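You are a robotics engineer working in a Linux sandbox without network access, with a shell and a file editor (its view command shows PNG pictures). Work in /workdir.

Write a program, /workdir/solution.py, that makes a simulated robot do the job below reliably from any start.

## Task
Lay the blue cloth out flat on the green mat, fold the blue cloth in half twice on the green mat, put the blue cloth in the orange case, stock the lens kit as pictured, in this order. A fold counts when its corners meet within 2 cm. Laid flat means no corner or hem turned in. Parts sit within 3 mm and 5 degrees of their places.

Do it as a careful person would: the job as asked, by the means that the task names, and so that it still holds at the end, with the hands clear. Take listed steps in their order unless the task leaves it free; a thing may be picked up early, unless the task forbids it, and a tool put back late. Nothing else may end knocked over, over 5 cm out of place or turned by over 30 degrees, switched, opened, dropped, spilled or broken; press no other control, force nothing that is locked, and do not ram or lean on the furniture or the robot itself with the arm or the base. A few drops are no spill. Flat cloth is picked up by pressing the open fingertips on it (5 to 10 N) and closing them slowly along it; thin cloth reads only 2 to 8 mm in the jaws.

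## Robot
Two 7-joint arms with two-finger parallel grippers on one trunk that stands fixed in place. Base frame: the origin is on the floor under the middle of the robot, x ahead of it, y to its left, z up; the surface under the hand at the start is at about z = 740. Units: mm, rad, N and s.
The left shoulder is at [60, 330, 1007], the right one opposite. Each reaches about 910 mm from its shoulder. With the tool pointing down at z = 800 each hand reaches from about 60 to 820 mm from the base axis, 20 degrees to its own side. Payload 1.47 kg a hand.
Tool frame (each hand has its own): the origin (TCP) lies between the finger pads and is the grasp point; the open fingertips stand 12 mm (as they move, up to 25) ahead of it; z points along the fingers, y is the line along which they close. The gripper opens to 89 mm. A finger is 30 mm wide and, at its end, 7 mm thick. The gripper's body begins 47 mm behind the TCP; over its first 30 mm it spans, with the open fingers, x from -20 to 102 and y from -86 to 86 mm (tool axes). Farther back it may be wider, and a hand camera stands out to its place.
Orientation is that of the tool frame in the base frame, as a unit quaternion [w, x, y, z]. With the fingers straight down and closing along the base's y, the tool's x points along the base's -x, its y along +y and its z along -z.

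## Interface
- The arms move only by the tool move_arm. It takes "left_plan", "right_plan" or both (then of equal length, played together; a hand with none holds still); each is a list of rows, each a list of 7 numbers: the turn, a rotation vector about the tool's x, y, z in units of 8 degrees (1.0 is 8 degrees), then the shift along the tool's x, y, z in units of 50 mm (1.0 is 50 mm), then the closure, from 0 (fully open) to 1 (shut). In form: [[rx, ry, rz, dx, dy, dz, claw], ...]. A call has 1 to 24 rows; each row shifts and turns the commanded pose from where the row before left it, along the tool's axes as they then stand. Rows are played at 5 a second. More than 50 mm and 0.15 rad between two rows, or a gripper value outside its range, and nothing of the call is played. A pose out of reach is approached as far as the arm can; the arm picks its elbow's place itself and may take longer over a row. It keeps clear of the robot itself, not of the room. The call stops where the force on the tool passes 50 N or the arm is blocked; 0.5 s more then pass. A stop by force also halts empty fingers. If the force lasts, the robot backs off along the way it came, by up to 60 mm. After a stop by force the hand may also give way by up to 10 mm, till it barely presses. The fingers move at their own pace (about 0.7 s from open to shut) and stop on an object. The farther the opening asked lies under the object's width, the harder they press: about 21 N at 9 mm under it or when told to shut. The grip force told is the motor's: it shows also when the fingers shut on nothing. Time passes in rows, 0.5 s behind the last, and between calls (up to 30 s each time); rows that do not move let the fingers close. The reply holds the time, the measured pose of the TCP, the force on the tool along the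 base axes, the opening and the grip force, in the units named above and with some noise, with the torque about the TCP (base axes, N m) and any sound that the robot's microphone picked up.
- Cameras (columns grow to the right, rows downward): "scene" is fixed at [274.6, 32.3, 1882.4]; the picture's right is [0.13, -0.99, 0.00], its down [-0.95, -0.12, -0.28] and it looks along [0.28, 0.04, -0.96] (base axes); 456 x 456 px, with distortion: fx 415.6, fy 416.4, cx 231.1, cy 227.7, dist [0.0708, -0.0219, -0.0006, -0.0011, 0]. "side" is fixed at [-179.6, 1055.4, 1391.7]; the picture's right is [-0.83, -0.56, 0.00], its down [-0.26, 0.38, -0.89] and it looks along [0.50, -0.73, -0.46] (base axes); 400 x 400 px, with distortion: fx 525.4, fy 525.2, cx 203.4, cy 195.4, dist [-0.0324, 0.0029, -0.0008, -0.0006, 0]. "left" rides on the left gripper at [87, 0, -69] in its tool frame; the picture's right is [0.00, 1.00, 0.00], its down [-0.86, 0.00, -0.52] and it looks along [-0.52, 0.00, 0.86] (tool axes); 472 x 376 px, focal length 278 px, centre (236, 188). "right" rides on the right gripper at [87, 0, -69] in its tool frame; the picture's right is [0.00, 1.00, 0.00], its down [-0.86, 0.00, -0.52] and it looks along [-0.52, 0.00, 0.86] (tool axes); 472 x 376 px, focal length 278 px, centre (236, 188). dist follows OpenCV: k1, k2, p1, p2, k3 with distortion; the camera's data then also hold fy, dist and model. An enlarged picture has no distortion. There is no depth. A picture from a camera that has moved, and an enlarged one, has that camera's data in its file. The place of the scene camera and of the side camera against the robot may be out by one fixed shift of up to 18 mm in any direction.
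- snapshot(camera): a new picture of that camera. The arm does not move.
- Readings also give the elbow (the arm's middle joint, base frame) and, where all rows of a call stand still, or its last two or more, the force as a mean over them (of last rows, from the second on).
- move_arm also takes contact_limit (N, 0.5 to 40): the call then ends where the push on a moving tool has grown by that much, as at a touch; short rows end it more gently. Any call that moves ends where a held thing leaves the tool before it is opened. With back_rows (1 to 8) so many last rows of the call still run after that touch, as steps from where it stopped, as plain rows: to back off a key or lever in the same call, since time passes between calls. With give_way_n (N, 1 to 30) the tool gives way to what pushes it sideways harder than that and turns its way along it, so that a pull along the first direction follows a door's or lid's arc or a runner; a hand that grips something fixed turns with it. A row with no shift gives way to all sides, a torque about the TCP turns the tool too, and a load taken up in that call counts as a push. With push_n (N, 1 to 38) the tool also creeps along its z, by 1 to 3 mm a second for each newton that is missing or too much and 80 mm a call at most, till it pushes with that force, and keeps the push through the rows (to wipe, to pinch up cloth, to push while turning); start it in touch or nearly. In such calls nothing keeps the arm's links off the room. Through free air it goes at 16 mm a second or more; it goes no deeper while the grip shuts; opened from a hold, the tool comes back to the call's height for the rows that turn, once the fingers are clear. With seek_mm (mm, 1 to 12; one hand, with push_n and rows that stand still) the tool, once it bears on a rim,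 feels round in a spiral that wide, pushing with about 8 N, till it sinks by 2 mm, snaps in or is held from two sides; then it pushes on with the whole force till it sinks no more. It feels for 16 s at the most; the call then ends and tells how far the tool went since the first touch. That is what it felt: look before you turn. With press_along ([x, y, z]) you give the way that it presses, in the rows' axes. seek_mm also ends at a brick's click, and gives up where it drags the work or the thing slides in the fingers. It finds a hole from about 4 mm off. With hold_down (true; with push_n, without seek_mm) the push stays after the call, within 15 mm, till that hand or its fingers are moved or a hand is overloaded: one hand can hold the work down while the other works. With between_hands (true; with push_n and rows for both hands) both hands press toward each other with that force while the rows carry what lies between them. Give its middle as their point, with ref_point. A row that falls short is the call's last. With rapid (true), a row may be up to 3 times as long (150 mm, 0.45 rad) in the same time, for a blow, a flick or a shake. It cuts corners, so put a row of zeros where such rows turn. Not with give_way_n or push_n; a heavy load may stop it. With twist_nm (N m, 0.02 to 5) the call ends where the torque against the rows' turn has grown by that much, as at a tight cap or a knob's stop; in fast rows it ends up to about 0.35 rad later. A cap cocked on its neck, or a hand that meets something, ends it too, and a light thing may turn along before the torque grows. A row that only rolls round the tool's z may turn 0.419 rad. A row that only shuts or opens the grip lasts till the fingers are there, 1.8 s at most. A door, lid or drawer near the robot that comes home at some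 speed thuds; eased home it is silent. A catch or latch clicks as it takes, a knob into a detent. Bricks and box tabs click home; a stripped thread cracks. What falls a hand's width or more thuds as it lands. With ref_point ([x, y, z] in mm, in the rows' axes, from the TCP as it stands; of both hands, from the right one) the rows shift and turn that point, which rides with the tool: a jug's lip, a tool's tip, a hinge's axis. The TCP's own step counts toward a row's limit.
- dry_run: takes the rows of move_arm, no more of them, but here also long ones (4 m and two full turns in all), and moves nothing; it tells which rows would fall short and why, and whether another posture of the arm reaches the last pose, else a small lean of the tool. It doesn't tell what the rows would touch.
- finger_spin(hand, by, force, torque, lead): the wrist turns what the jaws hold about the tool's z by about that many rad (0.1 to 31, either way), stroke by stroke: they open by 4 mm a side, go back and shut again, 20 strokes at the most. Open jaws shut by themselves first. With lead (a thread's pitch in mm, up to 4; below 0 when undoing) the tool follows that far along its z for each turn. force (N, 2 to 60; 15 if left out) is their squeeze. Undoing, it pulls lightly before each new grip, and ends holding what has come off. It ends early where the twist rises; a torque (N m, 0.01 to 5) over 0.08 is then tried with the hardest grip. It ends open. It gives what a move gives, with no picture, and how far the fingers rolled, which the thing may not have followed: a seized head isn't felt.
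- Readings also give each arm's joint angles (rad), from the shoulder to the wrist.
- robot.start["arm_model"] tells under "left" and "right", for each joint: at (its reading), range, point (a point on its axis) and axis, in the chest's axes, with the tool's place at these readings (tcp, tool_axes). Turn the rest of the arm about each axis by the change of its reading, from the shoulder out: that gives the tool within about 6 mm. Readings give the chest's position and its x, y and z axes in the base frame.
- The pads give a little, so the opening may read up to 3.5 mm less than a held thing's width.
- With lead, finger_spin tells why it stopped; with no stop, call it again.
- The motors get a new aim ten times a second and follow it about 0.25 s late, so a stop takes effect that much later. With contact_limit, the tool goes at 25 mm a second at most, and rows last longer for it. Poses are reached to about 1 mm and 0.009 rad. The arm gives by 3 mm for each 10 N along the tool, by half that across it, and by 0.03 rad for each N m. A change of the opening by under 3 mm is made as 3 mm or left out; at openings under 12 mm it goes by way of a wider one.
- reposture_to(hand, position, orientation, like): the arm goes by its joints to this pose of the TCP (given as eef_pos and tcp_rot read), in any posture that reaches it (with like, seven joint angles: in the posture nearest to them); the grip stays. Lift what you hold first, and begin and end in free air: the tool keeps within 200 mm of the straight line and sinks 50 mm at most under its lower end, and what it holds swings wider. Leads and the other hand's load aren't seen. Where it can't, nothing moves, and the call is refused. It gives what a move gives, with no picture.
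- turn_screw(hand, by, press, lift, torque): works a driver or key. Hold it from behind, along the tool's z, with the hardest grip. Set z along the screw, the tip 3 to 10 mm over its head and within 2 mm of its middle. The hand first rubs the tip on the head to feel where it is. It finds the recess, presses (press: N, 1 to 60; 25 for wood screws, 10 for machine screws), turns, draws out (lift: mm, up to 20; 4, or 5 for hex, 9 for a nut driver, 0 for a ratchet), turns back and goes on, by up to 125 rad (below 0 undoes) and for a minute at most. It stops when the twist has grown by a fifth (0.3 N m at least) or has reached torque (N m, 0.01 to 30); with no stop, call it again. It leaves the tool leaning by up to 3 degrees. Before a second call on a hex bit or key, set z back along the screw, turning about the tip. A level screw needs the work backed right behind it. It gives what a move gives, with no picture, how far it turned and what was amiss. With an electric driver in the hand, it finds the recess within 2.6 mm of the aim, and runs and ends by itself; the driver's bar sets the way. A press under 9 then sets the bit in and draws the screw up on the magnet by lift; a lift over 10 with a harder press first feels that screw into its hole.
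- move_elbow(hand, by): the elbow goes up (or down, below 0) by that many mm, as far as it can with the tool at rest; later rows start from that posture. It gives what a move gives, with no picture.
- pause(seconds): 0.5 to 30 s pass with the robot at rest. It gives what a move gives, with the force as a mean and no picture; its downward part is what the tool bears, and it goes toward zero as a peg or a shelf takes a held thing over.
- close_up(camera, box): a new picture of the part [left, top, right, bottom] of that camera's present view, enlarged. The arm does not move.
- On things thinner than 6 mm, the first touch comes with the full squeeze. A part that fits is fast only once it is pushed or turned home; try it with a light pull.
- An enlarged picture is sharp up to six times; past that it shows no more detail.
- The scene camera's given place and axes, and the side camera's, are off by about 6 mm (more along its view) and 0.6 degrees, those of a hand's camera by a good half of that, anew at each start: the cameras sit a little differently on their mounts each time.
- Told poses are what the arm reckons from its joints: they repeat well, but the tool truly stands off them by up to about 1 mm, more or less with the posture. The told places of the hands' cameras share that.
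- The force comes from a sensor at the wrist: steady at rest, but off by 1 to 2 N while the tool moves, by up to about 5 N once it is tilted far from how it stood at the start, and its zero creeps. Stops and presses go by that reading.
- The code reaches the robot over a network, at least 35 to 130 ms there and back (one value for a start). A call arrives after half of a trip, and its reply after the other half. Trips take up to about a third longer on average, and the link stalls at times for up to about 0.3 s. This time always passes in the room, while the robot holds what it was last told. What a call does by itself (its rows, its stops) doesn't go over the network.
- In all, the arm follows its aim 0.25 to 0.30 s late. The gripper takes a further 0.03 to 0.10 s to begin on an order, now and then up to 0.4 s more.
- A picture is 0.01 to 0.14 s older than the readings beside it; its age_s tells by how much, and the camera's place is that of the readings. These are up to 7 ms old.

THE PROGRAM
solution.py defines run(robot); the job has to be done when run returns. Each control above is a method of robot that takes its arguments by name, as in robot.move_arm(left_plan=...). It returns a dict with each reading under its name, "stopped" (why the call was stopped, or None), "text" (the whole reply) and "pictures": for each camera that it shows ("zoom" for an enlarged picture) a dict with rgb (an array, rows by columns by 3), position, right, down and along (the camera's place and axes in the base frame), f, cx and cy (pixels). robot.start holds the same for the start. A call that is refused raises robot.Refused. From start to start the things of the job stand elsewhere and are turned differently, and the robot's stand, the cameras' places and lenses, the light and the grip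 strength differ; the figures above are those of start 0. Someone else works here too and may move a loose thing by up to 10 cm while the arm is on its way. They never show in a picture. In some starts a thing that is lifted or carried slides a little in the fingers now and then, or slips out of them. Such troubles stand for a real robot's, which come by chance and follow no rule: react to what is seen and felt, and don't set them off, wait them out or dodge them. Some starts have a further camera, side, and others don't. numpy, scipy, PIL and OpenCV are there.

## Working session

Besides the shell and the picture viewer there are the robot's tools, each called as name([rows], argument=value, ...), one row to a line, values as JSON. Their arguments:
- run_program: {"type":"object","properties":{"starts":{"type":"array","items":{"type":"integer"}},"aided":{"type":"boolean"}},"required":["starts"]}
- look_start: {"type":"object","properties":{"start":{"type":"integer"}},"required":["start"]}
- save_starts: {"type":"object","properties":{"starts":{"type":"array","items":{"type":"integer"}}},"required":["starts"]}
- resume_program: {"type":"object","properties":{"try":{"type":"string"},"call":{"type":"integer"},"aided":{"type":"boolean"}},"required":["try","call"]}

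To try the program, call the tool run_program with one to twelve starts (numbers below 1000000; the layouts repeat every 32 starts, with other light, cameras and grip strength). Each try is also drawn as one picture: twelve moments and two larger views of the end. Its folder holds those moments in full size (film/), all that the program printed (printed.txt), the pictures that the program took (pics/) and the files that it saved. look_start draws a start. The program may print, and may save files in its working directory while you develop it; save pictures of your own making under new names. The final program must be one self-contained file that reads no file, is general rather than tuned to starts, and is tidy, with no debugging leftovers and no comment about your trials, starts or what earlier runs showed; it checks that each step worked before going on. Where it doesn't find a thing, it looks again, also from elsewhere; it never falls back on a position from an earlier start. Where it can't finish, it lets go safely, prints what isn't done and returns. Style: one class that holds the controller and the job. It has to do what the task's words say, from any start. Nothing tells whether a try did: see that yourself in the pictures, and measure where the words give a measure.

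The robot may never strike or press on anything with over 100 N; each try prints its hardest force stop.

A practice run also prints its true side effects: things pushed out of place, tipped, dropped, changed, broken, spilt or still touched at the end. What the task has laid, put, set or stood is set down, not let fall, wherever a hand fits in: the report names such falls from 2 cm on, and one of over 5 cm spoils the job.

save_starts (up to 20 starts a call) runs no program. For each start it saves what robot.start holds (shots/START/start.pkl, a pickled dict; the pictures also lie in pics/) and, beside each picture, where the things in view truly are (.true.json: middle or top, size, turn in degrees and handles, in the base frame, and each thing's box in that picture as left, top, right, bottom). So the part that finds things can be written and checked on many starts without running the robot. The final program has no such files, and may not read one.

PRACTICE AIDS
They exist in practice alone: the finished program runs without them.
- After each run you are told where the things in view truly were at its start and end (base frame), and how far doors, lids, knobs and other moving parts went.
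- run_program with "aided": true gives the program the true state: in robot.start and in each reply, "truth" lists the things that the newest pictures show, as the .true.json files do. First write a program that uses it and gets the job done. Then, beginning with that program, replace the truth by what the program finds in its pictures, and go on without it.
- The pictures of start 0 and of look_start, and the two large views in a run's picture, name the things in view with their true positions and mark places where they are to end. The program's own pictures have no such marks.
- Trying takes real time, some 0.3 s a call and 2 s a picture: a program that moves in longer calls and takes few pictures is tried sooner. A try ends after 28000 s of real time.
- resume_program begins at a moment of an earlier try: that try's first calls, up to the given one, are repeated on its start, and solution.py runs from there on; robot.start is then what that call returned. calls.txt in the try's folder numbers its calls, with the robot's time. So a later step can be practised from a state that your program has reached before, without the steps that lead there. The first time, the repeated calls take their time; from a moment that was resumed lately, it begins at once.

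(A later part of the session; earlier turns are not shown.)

View /workdir/view/a.png

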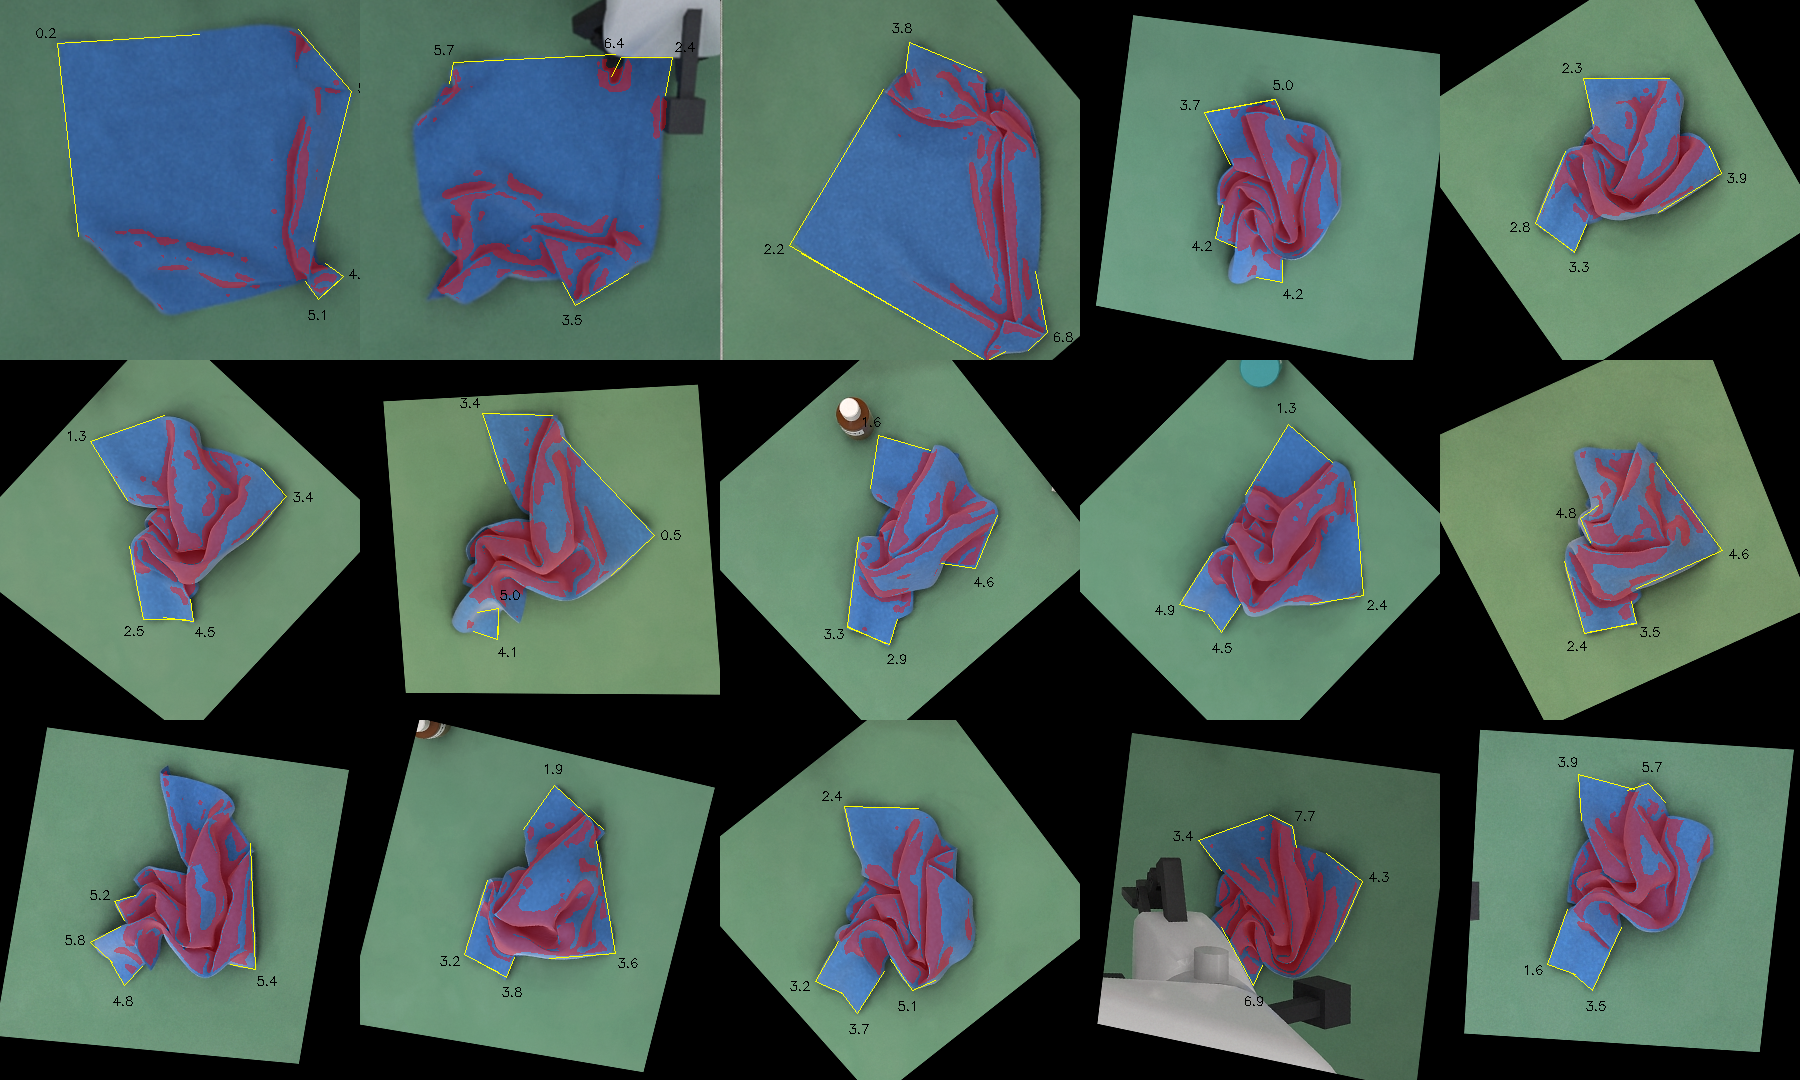

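```bash
cd /workdir && ls -la . src tools runs | head -100 && cat src/a_head.py && cat src/b_cloth.py
```

```text
.:
total 48
drwxr-xr-x  9 agent agent 4096 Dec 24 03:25 .
drwxr-xr-x 22 root  root  4096 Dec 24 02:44 ..
-rw-r--r--  1 agent agent 1097 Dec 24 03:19 exp.py
drwxr-xr-x  2 agent agent 4096 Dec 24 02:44 pics
drwxr-xr-x 25 agent agent 4096 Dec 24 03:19 runs
drwxr-xr-x 38 agent agent 4096 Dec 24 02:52 shots
-rw-r--r--  1 agent agent 8016 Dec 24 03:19 solution.py
drwxr-xr-x  2 agent agent 4096 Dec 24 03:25 src
drwxr-xr-x  3 agent agent 4096 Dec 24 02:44 start0
drwxr-xr-x  2 agent agent 4096 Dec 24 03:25 tools
drwxr-xr-x  2 agent agent 4096 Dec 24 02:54 view

runs:
total 100
drwxr-xr-x 25 agent agent 4096 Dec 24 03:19 .
drwxr-xr-x  9 agent agent 4096 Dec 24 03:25 ..
drwxr-xr-x  4 agent agent 4096 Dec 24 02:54 003_start0
drwxr-xr-x  4 agent agent 4096 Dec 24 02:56 004_start0
drwxr-xr-x  4 agent agent 4096 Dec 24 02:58 005_start0
drwxr-xr-x  4 agent agent 4096 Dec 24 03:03 006_start0
drwxr-xr-x  4 agent agent 4096 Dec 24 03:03 006_start1
drwxr-xr-x  4 agent agent 4096 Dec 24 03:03 006_start3
drwxr-xr-x  4 agent agent 4096 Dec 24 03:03 006_start6
drwxr-xr-x  4 agent agent 4096 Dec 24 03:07 007_start0
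drwxr-xr-x  4 agent agent 4096 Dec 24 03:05 007_start1
drwxr-xr-x  4 agent agent 4096 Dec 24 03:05 007_start10
drwxr-xr-x  4 agent agent 4096 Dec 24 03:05 007_start11
drwxr-xr-x  4 agent agent 4096 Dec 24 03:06 007_start2
drwxr-xr-x  4 agent agent 4096 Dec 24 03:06 007_start3
drwxr-xr-x  4 agent agent 4096 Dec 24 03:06 007_start4
drwxr-xr-x  4 agent agent 4096 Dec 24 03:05 007_start5
drwxr-xr-x  4 agent agent 4096 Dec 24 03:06 007_start6
drwxr-xr-x  4 agent agent 4096 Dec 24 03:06 007_start7
drwxr-xr-x  4 agent agent 4096 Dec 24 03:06 007_start8
drwxr-xr-x  4 agent agent 4096 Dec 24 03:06 007_start9
drwxr-xr-x  4 agent agent 4096 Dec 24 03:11 008_start4
drwxr-xr-x  4 agent agent 4096 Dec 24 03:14 009_start4
drwxr-xr-x  4 agent agent 4096 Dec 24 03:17 010_start4
drwxr-xr-x  4 agent agent 4096 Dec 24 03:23 011_start4

src:
total 24
drwxr-xr-x 2 agent agent 4096 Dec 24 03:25 .
drwxr-xr-x 9 agent agent 4096 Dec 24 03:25 ..
-rw-r--r-- 1 agent agent 5299 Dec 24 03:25 a_head.py
-rw-r--r-- 1 agent agent 5772 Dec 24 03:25 b_cloth.py

tools:
total 32
drwxr-xr-x 2 agent agent 4096 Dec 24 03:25 .
drwxr-xr-x 9 agent agent 4096 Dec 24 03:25 ..
-rw-r--r-- 1 agent agent 6919 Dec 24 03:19 base.py
-rw-r--r-- 1 agent agent 1054 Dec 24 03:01 kin.py
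-rw-r--r-- 1 agent agent 1112 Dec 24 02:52 mont.py
-rwxr-xr-x 1 agent agent  875 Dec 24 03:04 show.sh
-rw-r--r-- 1 agent agent 1044 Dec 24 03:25 vis.py
"""Lay the cloth flat, fold it twice, put it in the case and stock the lens kit.

Lengths are in mm and angles in degrees, in the robot's base frame. A hand's pose is the array
[x, y, z, yaw, tilt]: yaw is the bearing of the tool's x axis (the camera's side), and tilt leans
the fingers toward that side, so the jaws always close along a level line.
"""
from dataclasses import dataclass

import cv2
import numpy as np
from scipy.ndimage import gaussian_filter1d
from scipy.optimize import least_squares
from scipy.spatial.transform import Rotation

HANDS = ("left", "right")
SHOULDER = {"left": np.array([60.0, 330.0, 1007.0]), "right": np.array([60.0, -330.0, 1007.0])}
CAMERA_IN_TOOL = np.array([87.0, 0.0, -69.0])
FULL_OPENING = 89.0
TABLE = 740.0
CLOTH_SIDE = 300.0


class Trouble(Exception):
    """A step did not work out."""


# ---------------------------------------------------------------------------------- geometry

def unit(v):
    return np.asarray(v, float) / np.linalg.norm(v)


def heading(angle):
    return np.array([np.cos(np.radians(angle)), np.sin(np.radians(angle))])


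def bearing(v):
    return float(np.degrees(np.arctan2(v[1], v[0])))


def nearest(angle, target, period=360.0):
    """The angle that is equivalent to `angle` and nearest to `target`."""
    return target + (angle - target + period / 2) % period - period / 2


def perp(v):
    return np.array([-v[1], v[0]])


def dist(a, b):
    return float(np.linalg.norm(np.asarray(a)[:2] - np.asarray(b)[:2]))


def azimuth(hand, point):
    return bearing(np.asarray(point)[:2] - SHOULDER[hand][:2])


def tool_axes(yaw, tilt):
    out, (c, s) = heading(yaw), heading(tilt)
    x, z = np.array([*(out * c), s]), np.array([*(out * s), -c])
    return np.column_stack([x, np.cross(z, x), z])


def tip_in_tool(tilt):
    """Where the shut fingertips pinch: a leaning finger stands on its heel."""
    return np.array([-12.0 * np.clip(tilt / 8.0, -1, 1), 0.0, 25.0])


def tip_pose(point, height, yaw, tilt):
    """The pose that puts the shut fingertips `height` above a point of the table."""
    tip = np.array([point[0], point[1], TABLE + height])
    return np.array([*(tip - tool_axes(yaw, tilt) @ tip_in_tool(tilt)), yaw, tilt])


def tip_of(pose):
    return pose[:3] + tool_axes(*pose[3:]) @ tip_in_tool(pose[4])


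def camera_pose(point, height, yaw, tilt):
    """The pose that puts the hand's camera `height` above a point of the table."""
    eye = np.array([point[0], point[1], TABLE + height])
    return np.array([*(eye - tool_axes(yaw, tilt) @ CAMERA_IN_TOOL), yaw, tilt])


def reach_margin(hand, pose):
    """How much farther the arm could stretch at this pose."""
    z = tool_axes(*pose[3:])[:, 2]
    flange = pose[:3] - 247.0 * z - SHOULDER[hand]
    along = flange @ z
    return 649.0 - np.hypot(np.linalg.norm(flange - along * z) - 76.0, along)


# ---------------------------------------------------------------------------------- pictures

class View:
    """A picture with its camera."""

    def __init__(self, picture):
        self.rgb = picture["rgb"]
        self.eye = np.array(picture["position"], float)
        axes = np.column_stack([picture["right"], picture["down"], picture["along"]])
        self.axes = Rotation.from_matrix(axes).as_matrix()
        self.focal = np.array([picture["f"], picture.get("fy", picture["f"])], float)
        self.centre = np.array([picture["cx"], picture["cy"]], float) - 0.5
        self.lens = np.array(picture.get("dist", np.zeros(5)), float)

    def project(self, points):
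        local = (np.asarray(points, float) - self.eye) @ self.axes
        flat = local[..., :2] / np.maximum(local[..., 2:], 1.0)
        if self.lens.any():
            k1, k2, p1, p2, k3 = self.lens
            x, y = flat[..., 0], flat[..., 1]
            r2 = np.minimum(x * x + y * y, 1.5)
            radial = 1 + r2 * (k1 + r2 * (k2 + r2 * k3))
            flat = np.stack([x * radial + 2 * p1 * x * y + p2 * (r2 + 2 * x * x),
                             y * radial + 2 * p2 * x * y + p1 * (r2 + 2 * y * y)], -1)
        return flat * self.focal + self.centre

    def plan(self, middle, half, z=TABLE + 1, step=1.0):
        """The picture redrawn as a map of the level z."""
        origin = np.round(np.asarray(middle)[:2] - half)
        xs, ys = (o + np.arange(0, 2 * h, step) for o, h in zip(origin, np.broadcast_to(half, 2)))
        x, y = np.meshgrid(xs, ys)
        pixels = self.project(np.stack([x, y, np.full_like(x, z)], -1)).astype(np.float32)
        rgb = cv2.remap(self.rgb, pixels[..., 0], pixels[..., 1], cv2.INTER_LINEAR)
        seen = ((pixels >= 1) & (pixels <= np.array(self.rgb.shape[1::-1]) - 2)).all(-1)
        return Plan(rgb, seen, origin, step)


@dataclass
class Plan:
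    """A map of a level: columns run along x and rows along y."""
    rgb: np.ndarray
    seen: np.ndarray
    origin: np.ndarray
    step: float

    def world(self, pixels):
        return self.origin + self.step * np.asarray(pixels, float)

    def pixels(self, points):
        return (np.asarray(points, float)[..., :2] - self.origin) / self.step

    def sample(self, layer, points):
        at = np.round(self.pixels(points)).astype(int)
        return layer[np.clip(at[..., 1], 0, layer.shape[0] - 1), np.clip(at[..., 0], 0, layer.shape[1] - 1)]


# ---------------------------------------------------------------------------------- the cloth

@dataclass
class Corner:
    """A sharp turn of the cloth's outline, with the two straight runs that leave it."""
    point: np.ndarray
    edges: np.ndarray
    lengths: np.ndarray
    angle: float
    blunt: float
    clean: float

    @property
    def inward(self):
        return unit(self.edges.sum(0))

    @property
    def doubt(self):
        """Near zero for a true corner that lies flat and free."""
        return (abs(self.angle - 90) / 10 + max(self.blunt - 2.5, 0) / 2
                + max(55 - self.lengths.min(), 0) / 25 + max(65 - self.clean, 0) / 25)


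class Cloth:
    """The blue cloth as it shows on a map of the table."""

    def __init__(self, plan):
        self.plan = plan
        r, g, b = np.moveaxis(cv2.GaussianBlur(plan.rgb.astype(np.float32), (0, 0), 0.8 / plan.step) + 2, -1, 0)
        blueness = (b - g) / (b + g)
        blue = (blueness > 0.07) & ((b - r) / (b + r) > 0.15) & plan.seen
        count, labels, stats, _ = cv2.connectedComponentsWithStats(blue.astype(np.uint8))
        if count < 2 or stats[1:, 4].max() * plan.step ** 2 < 1500:
            raise Trouble("the cloth is not in view")
        body = (labels == 1 + np.argmax(stats[1:, 4])).astype(np.uint8)
        contour = max(cv2.findContours(body, cv2.RETR_EXTERNAL, cv2.CHAIN_APPROX_NONE)[0], key=len)
        self.mask = cv2.drawContours(np.zeros_like(body), [contour], -1, 1, -1)
        self.area = float(self.mask.sum()) * plan.step ** 2
        self.centre = plan.world(np.argwhere(self.mask).mean(0)[::-1])
        self.cut_off = bool((cv2.dilate(self.mask, np.ones((5, 5), np.uint8), borderValue=0).astype(bool)
                             & ~np.pad(plan.seen[1:-1, 1:-1], 1)).any())
        self.outline = self._resample(plan.world(contour[:, 0]))
        self.creases = self._creases(np.log(b), np.log(r))
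        self.corners = sorted(self._corners(), key=lambda corner: corner.doubt)

    @staticmethod
    def _resample(points):
        """The outline anticlockwise, one point to the millimetre."""
        points = gaussian_filter1d(points, 1.0, axis=0, mode="wrap")
        if cv2.contourArea(points.astype(np.float32), True) < 0:
            points = points[::-1]
        closed = np.vstack([points, points[:1]])
        run = np.r_[0, np.cumsum(np.linalg.norm(np.diff(closed, axis=0), axis=1))]
        return np.column_stack([np.interp(np.arange(run[-1]), run, closed[:, i]) for i in (0, 1)])

    def _creases(self, *channels):
        """Where shading or a hem shows that the cloth is not one smooth layer."""
        step = self.plan.step
        inner = (cv2.distanceTransform(self.mask, cv2.DIST_L2, 3) * step > 3.5).astype(np.float32)

        def blur(layer, sigma):
            weight = cv2.GaussianBlur(inner, (0, 0), sigma / step)
            return cv2.GaussianBlur(layer * inner, (0, 0), sigma / step) / np.maximum(weight, 1e-3)

        blue, red = channels
        shade = np.abs(blur(blue, 1.8) - blur(blue, 9.0)) / 0.055
        sheen = np.abs(blur(red - blue, 1.8) - blur(red - blue, 9.0)) / 0.09
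        return (np.maximum(shade, sheen) > 1) & (inner > 0)

    def _straight_run(self, index, way):
        """The line along which the outline leaves a point, and how far it keeps to it."""
        points = self.outline[(index + way * np.arange(330)) % len(self.outline)]
        length = 22
        while True:
            part = points[4:length]
            middle = part.mean(0)
            along = np.linalg.svd(part - middle, full_matrices=False)[2][0]
            along *= np.sign(along @ (part[-1] - part[0]))
            ahead = points[length:length + 6]
            if len(ahead) < 6 or np.abs((ahead - middle) @ perp(along)).max() > 2.0 + length / 100:
                return middle, along, length
            length += 4

    def _corners(self):
        line, span = self.outline, 12
        back, ahead = np.roll(line, span, 0) - line, np.roll(line, -span, 0) - line
        turn = np.degrees(np.arctan2(ahead[:, 0] * back[:, 1] - ahead[:, 1] * back[:, 0], (back * ahead).sum(1))) % 360
        sharpest = np.min([np.roll(turn, k) for k in range(-span, span + 1)], 0)
        creases = self.plan.world(np.argwhere(self.creases)[:, ::-1])
        for index in np.flatnonzero((turn == sharpest) & (turn < 135)):
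            (p, a, length_a), (q, b, length_b) = self._straight_run(index, 1), self._straight_run(index, -1)
            angle = np.degrees(np.arccos(np.clip(a @ b, -1, 1)))
            if not 30 < angle < 150:
                continue
            point = p + a * np.linalg.solve(np.column_stack([a, -b]), q - p)[0]
            gaps = np.sort(np.linalg.norm(creases - point, axis=1))
            enough = int(25 / self.plan.step ** 2)
            clean = gaps[enough] if len(gaps) > enough else CLOTH_SIDE
            blunt = np.linalg.norm(line - point, axis=1).min()
            if blunt > 8:
                point = line[index]
            yield Corner(point, np.array([a, b]), np.array([length_a, length_b], float), angle, blunt, clean)

    def along_outline(self, point, length):
        """The outline's point at that distance round from `point`, and the inward normal there."""
        line = self.outline
        index = np.argmin(np.linalg.norm(line - point, axis=1)) + int(length)
        return line[index % len(line)], perp(unit(line[(index + 12) % len(line)] - line[(index - 12) % len(line)]))

    def box(self):
        """The corners, anticlockwise, of the smallest rectangle round the cloth."""
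        corners = cv2.boxPoints(cv2.minAreaRect(self.outline.astype(np.float32))).astype(float)
        return corners if cv2.contourArea(corners.astype(np.float32), True) > 0 else corners[::-1]
```

```bash
cd /workdir && cat tools/base.py && cat exp.py && cat tools/vis.py tools/show.sh tools/mont.py
```

```text
import time, pickle, json
import numpy as np, cv2
from scipy.spatial.transform import Rotation as Rot
np.set_printoptions(precision=1,suppress=True,linewidth=200)
def quat2R(q): return Rot.from_quat([q[1],q[2],q[3],q[0]]).as_matrix()
def R2quat(R):
    q=Rot.from_matrix(R).as_quat(); return [float(x) for x in (q[3],q[0],q[1],q[2])]
def ori(yaw,tilt=0):
    a,t=np.radians([yaw,tilt]); x=np.array([np.cos(a)*np.cos(t),np.sin(a)*np.cos(t),np.sin(t)]); z=np.array([np.cos(a)*np.sin(t),np.sin(a)*np.sin(t),-np.cos(t)])
    return np.c_[x,np.cross(z,x),z]
def u(a): return np.array([np.cos(np.radians(a)),np.sin(np.radians(a))])
def ang(v): return np.degrees(np.arctan2(v[1],v[0]))
def wrap(a,p=360): return (a+p/2)%p-p/2
SH={'left':np.array([60,330.]),'right':np.array([60,-330.])}
def az(h,p): return ang(np.array(p[:2])-SH[h])
def tip(tilt): return np.array([-13. if tilt>3 else 0,0,25])
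def tcp(p,yaw,tilt): return np.array(p,float)-ori(yaw,tilt)@tip(tilt)
class B:
    def __init__(s,robot):
        s.r=robot; s.last=robot.start; s.cams={}
        if 'left_eef_pos' not in s.last: s.call('pause',seconds=.5)
        s.claw={h:(0. if s.last[h+'_width']>80 else 1. if s.last[h+'_width']<12 else 1-s.last[h+'_width']/89) for h in('left','right')}
    def pos(s,h): return np.array(s.last[h+'_eef_pos'],float)
    def rot(s,h): return quat2R(s.last[h+'_tcp_rot'])
    def yt(s,h):
        R=s.rot(h); y=ang(R[:,1])+90; a=az(h,s.pos(h)); return a+wrap(y-a), np.degrees(np.arcsin(R[2,0]))
    def call(s,name,**k):
        t=time.time(); r=getattr(s.r,name)(**k)
        if 'left_eef_pos' in r: s.last=r
        s.dt=time.time()-t
        return r
    def home(s):
        for h,sg in(('left',1),('right',-1)):
            r=s.call('reposture_to',hand=h,position=[450,330*sg,1080],orientation=R2quat(ori(0)),like=[0,-.3,0,2,0,1.4,0]); print(r['time'],s.dt,r[h+'_joint angles'])
    def go(s,step=45,quiet=False,**k):
        """left=[(p,yaw,tilt,claw),...]"""
        W={h:k.pop(h) for h in('left','right') if h in k}
        W={h:([w] if isinstance(w,tuple) else w) for h,w in W.items()}
        cur={h:np.r_[s.pos(h),s.yt(h)] for h in W}; plans={h:[] for h in W}; last={h:(s.pos(h),s.rot(h)) for h in W}
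        steps=step if isinstance(step,list) else [step]*99
        for i in range(len(next(iter(W.values())))):
            tg={}; n=1
            for h in W:
                w=tuple(W[h][i])+(None,)*4; t=cur[h].copy()
                if w[0] is not None: t[:3]=w[0]
                if w[1] is not None: t[3]=w[1]
                if w[2] is not None: t[4]=w[2]
                if w[3] is not None: s.claw[h]=w[3]
                tg[h]=t; d=t-cur[h]; n=max(n,int(np.ceil(np.linalg.norm(d[:3])/steps[i])),int(np.ceil(np.linalg.norm(d[3:])/7.5)))
            for h in W:
                for j in range(1,n+1):
                    t=cur[h]+(tg[h]-cur[h])*j/n; p,R=last[h]; R1=ori(*t[3:])
                    plans[h].append([float(x) for x in (*(Rot.from_matrix(R.T@R1).as_rotvec()/np.radians(8)),*(R.T@(t[:3]-p)/50),s.claw[h])]); last[h]=(t[:3],R1)
                cur[h]=tg[h]
        N=len(next(iter(plans.values()))); dt=0
        for i in range(0,N,24):
            r=s.call('move_arm',**{h+'_plan':plans[h][i:i+24] for h in W},**k); dt+=s.dt
            if r['stopped']: break
        if not quiet: print('go %d t=%.1f r=%.0f'%(N,r['time'],dt),(r['stopped'] or '')[:70],*['%s e%s %.1f F%s w%.1f'%(h[0],s.pos(h)-cur[h][:3],np.degrees(Rot.from_matrix(last[h][1].T@s.rot(h)).magnitude()),r[h+'_contact_force'],r[h+'_width']) for h in W])
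        return r
    def truth(s,name,r=None):
        r=r or s.last
        return [x for x in r['truth'] if x['name']==name][0]
    def cloth(s,r=None): return s.truth('blue cloth',r)
    def proj(s,pic,P):
        d=np.array(P,float)-pic['position']; z=d@pic['along']
        return np.array([pic['cx']+pic['f']*(d@pic['right'])/z,pic['cy']+pic['f']*(d@pic['down'])/z]),z
    def zoom(s,cam,P,size):
        if cam not in s.cams: s.cams[cam]=s.r.start['pictures'][cam] if cam in s.r.start.get('pictures',{}) else s.call('snapshot',camera=cam)['pictures'][cam]
        pic=s.cams[cam]; c,z=s.proj(pic,P); h=size/2*pic['f']/z; H,W=pic['rgb'].shape[:2]
        c=np.clip(c,h,W-h)
        r=s.call('close_up',camera=cam,box=[int(c[0]-h),int(c[1]-h),int(c[0]+h),int(c[1]+h)])
        try: c=s.c=s.cloth(r); s.C=np.array(c['own_corners']); print('   cloth',s.C.astype(int).tolist(),c['lies_open'],c['top_z'])
        except Exception as e: pass
        return r
    def still(s,h,claws,**k):
        r=s.call('move_arm',**{h+'_plan':[[0,0,0,0,0,0,float(c)] for c in claws]},**k); s.claw[h]=float(claws[-1])
        print('still t=%.1f r=%.0f'%(r['time'],s.dt),r['stopped'],r[h+'_eef_pos'],r[h+'_contact_force'],'w',r[h+'_width'],r[h+'_grasp_force'],r['text'].split('time:')[0])
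        return r
    def pinch(s,h,p,yaw,tilt=0,w=30,force=7,n=4,z=758,high=850):
        c=1-w/89
        s.go(**{h:[(tcp([*p[:2],high],yaw,tilt),yaw,tilt,c),(tcp([*p[:2],z],yaw,tilt),)]},quiet=True)
        s.go(**{h:(tcp([*p[:2],730],yaw,tilt),)},contact_limit=3,step=10)
        r=s.still(h,[c]*2+list(np.linspace(c,1,n+1)[1:])+[1],push_n=force)
        for i in range(3):
            if r[h+'_width']>4.5: r=s.still(h,[1,1],push_n=force)
        return r
    def corner(s,h,i,yaw0,tilt,dep=30,w=50,mode=0,**k):
        C=s.C; v=np.array(s.c['centre'][:2])-C[i,:2]; v/=np.linalg.norm(v); p=C[i,:2]+dep*v
        s.pinch(h,p,yaw0+wrap(ang(v)+mode-yaw0,90),tilt,w,7,8,**k); return p
    def top(s,c,H=560,name=None,half=(235,270)):
        R=ori(0,19); cam=np.array([c[0],c[1],740+H]); s.go(left=(cam-R@[87,0,-69],0,19,0),quiet=True)
        r=s.call('close_up',camera='left',box=[91,5,381,236]); pic=r['pictures']['zoom']
        try: s.c=s.cloth(r); s.C=np.array(s.c['own_corners']); print('   cloth',s.C.astype(int).tolist(),s.c['lies_open'],s.c['top_z'])
        except Exception: pass
        return pic
def project(pic,P):
    d=np.asarray(P,float)-pic['position']; z=d@pic['along']
    return np.stack([pic['cx']+pic['f']*(d@pic['right'])/z,pic['cy']+pic['f']*(d@pic['down'])/z],-1)
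def ortho(pic,lo,hi,z=741,res=1.):
    X,Y=np.meshgrid(np.arange(lo[0],hi[0],res),np.arange(lo[1],hi[1],res)); uv=project(pic,np.stack([X,Y,X*0+z],-1)).astype(np.float32)-.5
    return cv2.remap(pic['rgb'],uv[...,0],uv[...,1],cv2.INTER_LINEAR)
def cmask(im):
    f=cv2.GaussianBlur(im.astype(np.float32),(0,0),.8)+2; r,g,b=f[...,0],f[...,1],f[...,2]
    m=(((b-g)/(b+g)>.07)&((b-r)/(b+r)>.12)).astype(np.uint8)
    n,l,st,_=cv2.connectedComponentsWithStats(m); return (l==1+np.argmax(st[1:,4])).astype(np.uint8)
def edge_pinch(b,h,p,n,tilt=0,inset=6,w=50,yaw0=None,**k):
    """p on the hem, n inward normal"""
    q=np.array(p[:2])+np.array(n)*(inset+w/2)
    yaw0=az(h,p) if yaw0 is None else yaw0
    yaw=yaw0+wrap(ang(n)+90-yaw0,180); b.pinch(h,q,yaw,tilt,w,k.pop('force',7),k.pop('nn',8),**k); return q,yaw
def run(robot):
    b=B(robot)
    pic=b.top([600,200]); lo=np.array([380,-60]); im=ortho(pic,lo,[850,480]); m=cmask(im)
    c=max(cv2.findContours(m,cv2.RETR_EXTERNAL,cv2.CHAIN_APPROX_NONE)[0],key=len); print((cv2.approxPolyDP(c,3,True)[:,0]+lo).tolist(),m.sum())
    A=b.C[0,:2]; pts=c[:,0]+lo; d=np.linalg.norm(pts-A,axis=1); near=pts[(abs(d-150)<2)]; P=near[np.argmax(near[:,1])]
    e=(P-A)/np.linalg.norm(P-A); n=np.array([e[1],-e[0]]); print(A,P,e,n)
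    b.go(left=([500,400,1000],60,0))
    qr,yr=edge_pinch(b,'right',A+18*e,n,15,yaw0=90)
    ql,yl=edge_pinch(b,'left',A+165*e,n,0,yaw0=90)
    b.call('snapshot',camera='left')
    D=np.linalg.norm(ql-qr)
    b.go(left=[([*ql,850],),([420,90+D,1100],90,0)],right=[([*qr,850],),([420,90,1100],90,15)],step=30)
    b.zoom('side',[520,330,950],550)
    b.go(left=[([420,90+D,1060],),([700,90+D,775],)],right=[([420,90,1060],),([700,90,778],)],step=25)
    b.go(left=(None,None,None,.4),right=(None,None,None,.4))
    b.go(left=[([700,90+D,880],),([500,400,1050],30,0)],right=[([700,90,880],),([400,-150,1050],20,0)])
    pic=b.top([580,220])
import sys,json,glob,os; sys.path.insert(0,'/workdir/tools')
from mont import *
G={}
def load_src(*names):
    src=''.join(open(f).read() for f in sorted(glob.glob('/workdir/src/*.py')) if not names or os.path.basename(f)[0] in names)
    import types; m=types.ModuleType('sol'); sys.modules['sol']=m; exec(compile(src,'sol','exec'),m.__dict__); return m
def pic(f):
    p=json.load(open(f[:-4]+'.json')); p['rgb']=cv2.imread(f)[:,:,::-1].copy(); return p
def draw(cl,true=None,n=4):
    im=cl.plan.rgb[:,:,::-1].copy(); im=np.clip(im*(150/max(np.percentile(im,90),1)),0,255).astype(np.uint8)
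    im[cl.creases]=im[cl.creases]*.6+np.array([0,0,100]); P=lambda p:tuple(int(round(v)) for v in cl.plan.pixels(p))
    if true is not None:
        for t in true: cv2.circle(im,P(t),6,(255,255,255),1)
    for c in cl.corners[:n]:
        for e,L in zip(c.edges,c.lengths): cv2.line(im,P(c.point),P(c.point+e*L),(0,255,255),1)
        cv2.putText(im,'%.1f'%c.doubt,P(c.point-c.inward*16+[-10,4]),cv2.FONT_HERSHEY_SIMPLEX,.42,(0,0,0),1)
    return im
#!/bin/bash
# show.sh ncols width nper [skip]: montage of the last run's pictures
cd /workdir; N=$(ls runs | tail -1 | cut -d_ -f1)
python3 - "$N" "$@" <<'P'
import sys,glob,re; sys.path.insert(0,'tools')
from mont import *
N,cols,w,per=sys.argv[1],*map(int,sys.argv[2:5]); pat=sys.argv[5] if len(sys.argv)>5 else ''
ims=[];L=[]
for d in sorted(glob.glob(f'runs/{N}_*'),key=lambda d:int(re.findall(r'start(\d+)',d)[0]) if 'start' in d else 0):
    fs=[f for f in sorted(glob.glob(d+'/pics/*.png')) if not f.split('/')[-1].startswith('000') and re.search(pat,f.split('/')[-1])]
    if per>0: fs=fs[:per]
    if per<0: fs=fs[per:]
    for f in fs: ims.append(cv2.imread(f)); L.append(d.split('_')[-1][5:]+':'+f.split('/')[-1][:-4])
    for k in range(abs(per)-len(fs)): ims.append(np.zeros((9,9,3),np.uint8)); L.append('')
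cv2.imwrite('view/a.png',montage(ims,cols,L,(w,w)))
P
import sys, numpy as np, cv2
def montage(ims, cols, labels=None, size=None):
    out=[]
    h=max(i.shape[0] for i in ims); w=max(i.shape[1] for i in ims)
    if size: w,h=size
    for k,i in enumerate(ims):
        if i.ndim==2: i=cv2.cvtColor(i,cv2.COLOR_GRAY2BGR)
        if size:
            s=min(w/i.shape[1],h/i.shape[0]); i=cv2.resize(i,None,fx=s,fy=s,interpolation=cv2.INTER_AREA if s<1 else cv2.INTER_CUBIC)
        c=np.zeros((h,w,3),np.uint8); c[:min(h,i.shape[0]),:min(w,i.shape[1])]=i[:h,:w]
        if labels: cv2.putText(c,str(labels[k]),(4,16),cv2.FONT_HERSHEY_SIMPLEX,0.5,(0,0,0),3); cv2.putText(c,str(labels[k]),(4,16),cv2.FONT_HERSHEY_SIMPLEX,0.5,(0,255,255),1)
        out.append(c)
    while len(out)%cols: out.append(np.zeros((h,w,3),np.uint8))
    return np.vstack([np.hstack(out[r:r+cols]) for r in range(0,len(out),cols)])
if __name__=='__main__':
    o=sys.argv[1]; cols=int(sys.argv[2]); w=int(sys.argv[3]); fs=sys.argv[4:]
    ims=[cv2.imread(f) for f in fs]
    h=int(w*ims[0].shape[0]/ims[0].shape[1])
    cv2.imwrite(o,montage(ims,cols,[f.split('/')[-1][:-4] for f in fs],(w,h)))
```

View /workdir/start0/pics/000_scene.png

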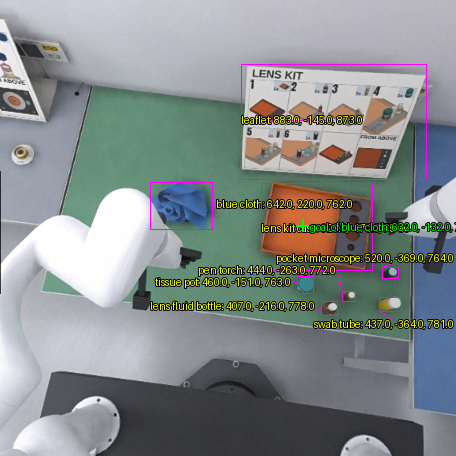

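```bash
cd /workdir && ls shots/0 shots/0/* | head -30; python3 -c "
import json,glob
f=glob.glob('shots/0/**/*scene*.true.json',recursive=True)+glob.glob('pics/*scene*.true.json')
print(f[:2]); d=json.load(open(f[0])); 
for x in (d if isinstance(d,list) else d.get('things',d)): print(x)
"; ls runs/010_start4/pics | head -50; bash tools/show.sh 4 330 -8
```

```text
shots/0/start.pkl

shots/0:
pics
start.pkl

shots/0/pics:
000_left.json
000_left.png
000_left.true.json
000_right.json
000_right.png
000_right.true.json
000_scene.json
000_scene.png
000_scene.true.json
000_side.json
000_side.png
000_side.true.json
['shots/0/pics/000_scene.true.json']
{'name': 'blue cloth', 'centre': [642.0, 220.0, 762.0], 'corners': [[580.0, 141.0, 741.0], [690.0, 157.0, 757.0], [654.0, 307.0, 742.0], [602.0, 305.0, 750.0]], 'top_z': 797.0, 'own_corners': [[654.0, 307.0, 742.0], [592.0, 231.0, 741.0], [580.0, 141.0, 741.0], [684.0, 220.0, 741.0]], 'lies_open': 0.19, 'box': [150, 182, 212, 229]}
{'name': 'green mat', 'top': [675.0, 55.0, 740.0], 'size': [960.0, 620.0], 'yaw': 90.0}
{'name': 'orange case', 'top': [632.0, -132.0, 744.0], 'size': [196.0, 192.0], 'yaw': 87.0}
{'name': 'lens kit case', 'centre': [629.0, -170.0, 754.0], 'size': [280.0, 200.0, 28.0], 'yaw': -93.0, 'tilt': 0, 'foot_top_z': [740.0, 768.0], 'box': [261, 183, 372, 270]}
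{'name': 'lens fluid bottle', 'centre': [407.0, -216.0, 778.0], 'size': [32.0, 32.0, 76.0], 'yaw': -12.0, 'tilt': 0, 'foot_top_z': [740.0, 816.0], 'box': [321, 301, 337, 315]}
{'name': 'swab tube', 'centre': [437.0, -364.0, 781.0], 'size': [27.0, 27.0, 82.0], 'yaw': 64.0, 'tilt': 0, 'foot_top_z': [740.0, 822.0], 'box': [379, 297, 401, 311]}
{'name': 'tissue pot', 'centre': [460.0, -151.0, 763.0], 'size': [39.0, 39.0, 46.0], 'yaw': -72.0, 'tilt': 0, 'foot_top_z': [740.0, 786.0], 'box': [297, 276, 313, 293]}
{'name': 'pen torch', 'centre': [444.0, -263.0, 772.0], 'size': [19.0, 19.0, 64.0], 'yaw': -169.0, 'tilt': 0, 'foot_top_z': [740.0, 804.0], 'box': [342, 291, 355, 301]}
{'name': 'pocket microscope', 'centre': [520.0, -369.0, 764.0], 'size': [25.0, 25.0, 48.0], 'yaw': -96.0, 'tilt': 0, 'foot_top_z': [740.0, 788.0], 'box': [382, 267, 398, 278]}
{'name': 'leaflet', 'centre': [883.0, -145.0, 873.0], 'size': [420.0, 193.0, 265.0], 'yaw': -87.0, 'tilt': 0, 'foot_top_z': [740.0, 1005.0], 'box': [241, 64, 426, 179]}
{'name': 'guide frame', 'centre': [585.0, -670.0, 745.0], 'size': [134.0, 110.0, 10.0], 'yaw': -94.0, 'tilt': 0, 'foot_top_z': [740.0, 750.0]}
042_scene.json
042_scene.png
043_zoom.json
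043_zoom.png
049_zoom.json
049_zoom.png
057_side.json
057_side.png
058_zoom.json
058_zoom.png
061_zoom.json
061_zoom.png
065_zoom.json
065_zoom.png
```

```bash
cd /workdir && python3 tools/mont.py view/a.png 4 360 runs/010_start4/pics/04*.png runs/010_start4/pics/05*.png runs/010_start4/pics/06*.png runs/011_start4/pics/0[4-9]*.png; cat runs/011_start4/printed.txt | head -40; cat runs/011_start4/calls.txt | tail -25
```

```text
   cloth [[492, 61, 745], [732, 98, 747], [749, 312, 760], [585, 282, 740]] 0.77 780.0
[[732, 48], [698, 44], [609, 57], [498, 62], [517, 248], [603, 333], [616, 334], [742, 301], [762, 315], [780, 297], [757, 280], [756, 257], [765, 207], [791, 113], [766, 79]] 67131
[492.  61.] [513 211] [0.1 1. ] [ 1.  -0.1]
go 9 t=94.2 r=1  l e[ 0.6 -1.1 -0.6] 0.3 F[0.0, 0.0, 0.4] w88.8
go 3 t=99.1 r=3 stopped in row 3 (right hand): the force on the tool changed by as muc r e[0.4 0.1 9.9] 0.1 F[0.1, -0.4, 1.0] w49.7
still t=108.1 r=17 None [528.7, 82.3, 768.3] [0.1, -0.9, 6.4] w 6.8 7.2 
still t=109.0 r=2 None [528.7, 82.3, 768.3] [-0.3, -1.4, 7.6] w 6.8 7.1 
still t=110.0 r=2 None [528.7, 82.3, 768.3] [0.1, -1.0, 6.2] w 6.8 7.1 
still t=111.0 r=2 None [528.7, 82.3, 768.3] [-0.5, -1.7, 7.9] w 6.8 6.9 
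go 3 t=114.9 r=4 stopped in row 3 (left hand): the force on the tool changed by as much l e[0.4 0.2 9.3] 0.2 F[0.1, 0.1, 1.0] w49.7
still t=119.2 r=10 None [546.1, 220.7, 766.2] [-3.1, 0.9, 8.6] w 10.4 27.8 
still t=120.2 r=2 None [545.9, 220.8, 766.3] [-1.0, -0.1, 6.1] w 10.4 27.9 
still t=121.2 r=3 None [546.1, 220.7, 766.2] [-2.9, 0.8, 8.3] w 10.4 27.8 
still t=122.2 r=3 None [546.0, 220.8, 766.3] [-1.1, -0.1, 6.0] w 10.4 27.7 
go 13 t=125.5 r=11  l e[-1.5 -0.9 -3.6] 0.2 F[0.5, -1.5, -0.6] w10.4 r e[ 0.7  0.1 -0.7] 0.5 F[0.2, 1.7, 0.1] w2.3
   cloth [[411, 66, 1062], [432, 96, 838], [416, 293, 818], [390, 298, 1003]] 0.11 1087.0
go 18 t=129.9 r=12  l e[ 0.1  0.3 -0.3] 0.0 F[-0.2, -2.0, -0.7] w10.4 r e[-8.6  0.6 10.4] 0.4 F[0.4, 1.8, -0.1] w2.3
go 1 t=131.2 r=3  l e[-0.7  0.7  0.4] 0.1 F[0.2, 0.0, -0.1] w52.8 r e[-0.2 -1.2  0.2] 0.1 F[0.3, 0.1, -0.2] w53.6
go 13 t=132.8 r=2  l e[ 200.2 -162.7 -240.9] 60.0 F[0.1, 0.2, 0.1] w52.8 r e[ 291.2  239.3 -251.4] 71.4 F[0.1, 0.1, -0.1] w53.6
   cloth [[696, 65, 746], [497, 101, 741], [480, 319, 741], [638, 313, 764]] 0.61 772.0
47 89.3 s move_arm
48 91.7 s move_arm
49 91.8 s close_up
50 94.2 s move_arm
51 97.4 s move_arm
52 99.1 s move_arm
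53 108.1 s move_arm
54 109.0 s move_arm
55 110.0 s move_arm
56 111.0 s move_arm
57 113.2 s move_arm
58 114.9 s move_arm
59 119.2 s move_arm
60 120.2 s move_arm
61 121.2 s move_arm
62 122.2 s move_arm
63 122.3 s snapshot
64 125.5 s move_arm
65 125.5 s snapshot
66 125.6 s close_up
67 129.9 s move_arm
68 131.2 s move_arm
69 132.8 s move_arm
70 136.7 s move_arm
71 136.8 s close_up
```

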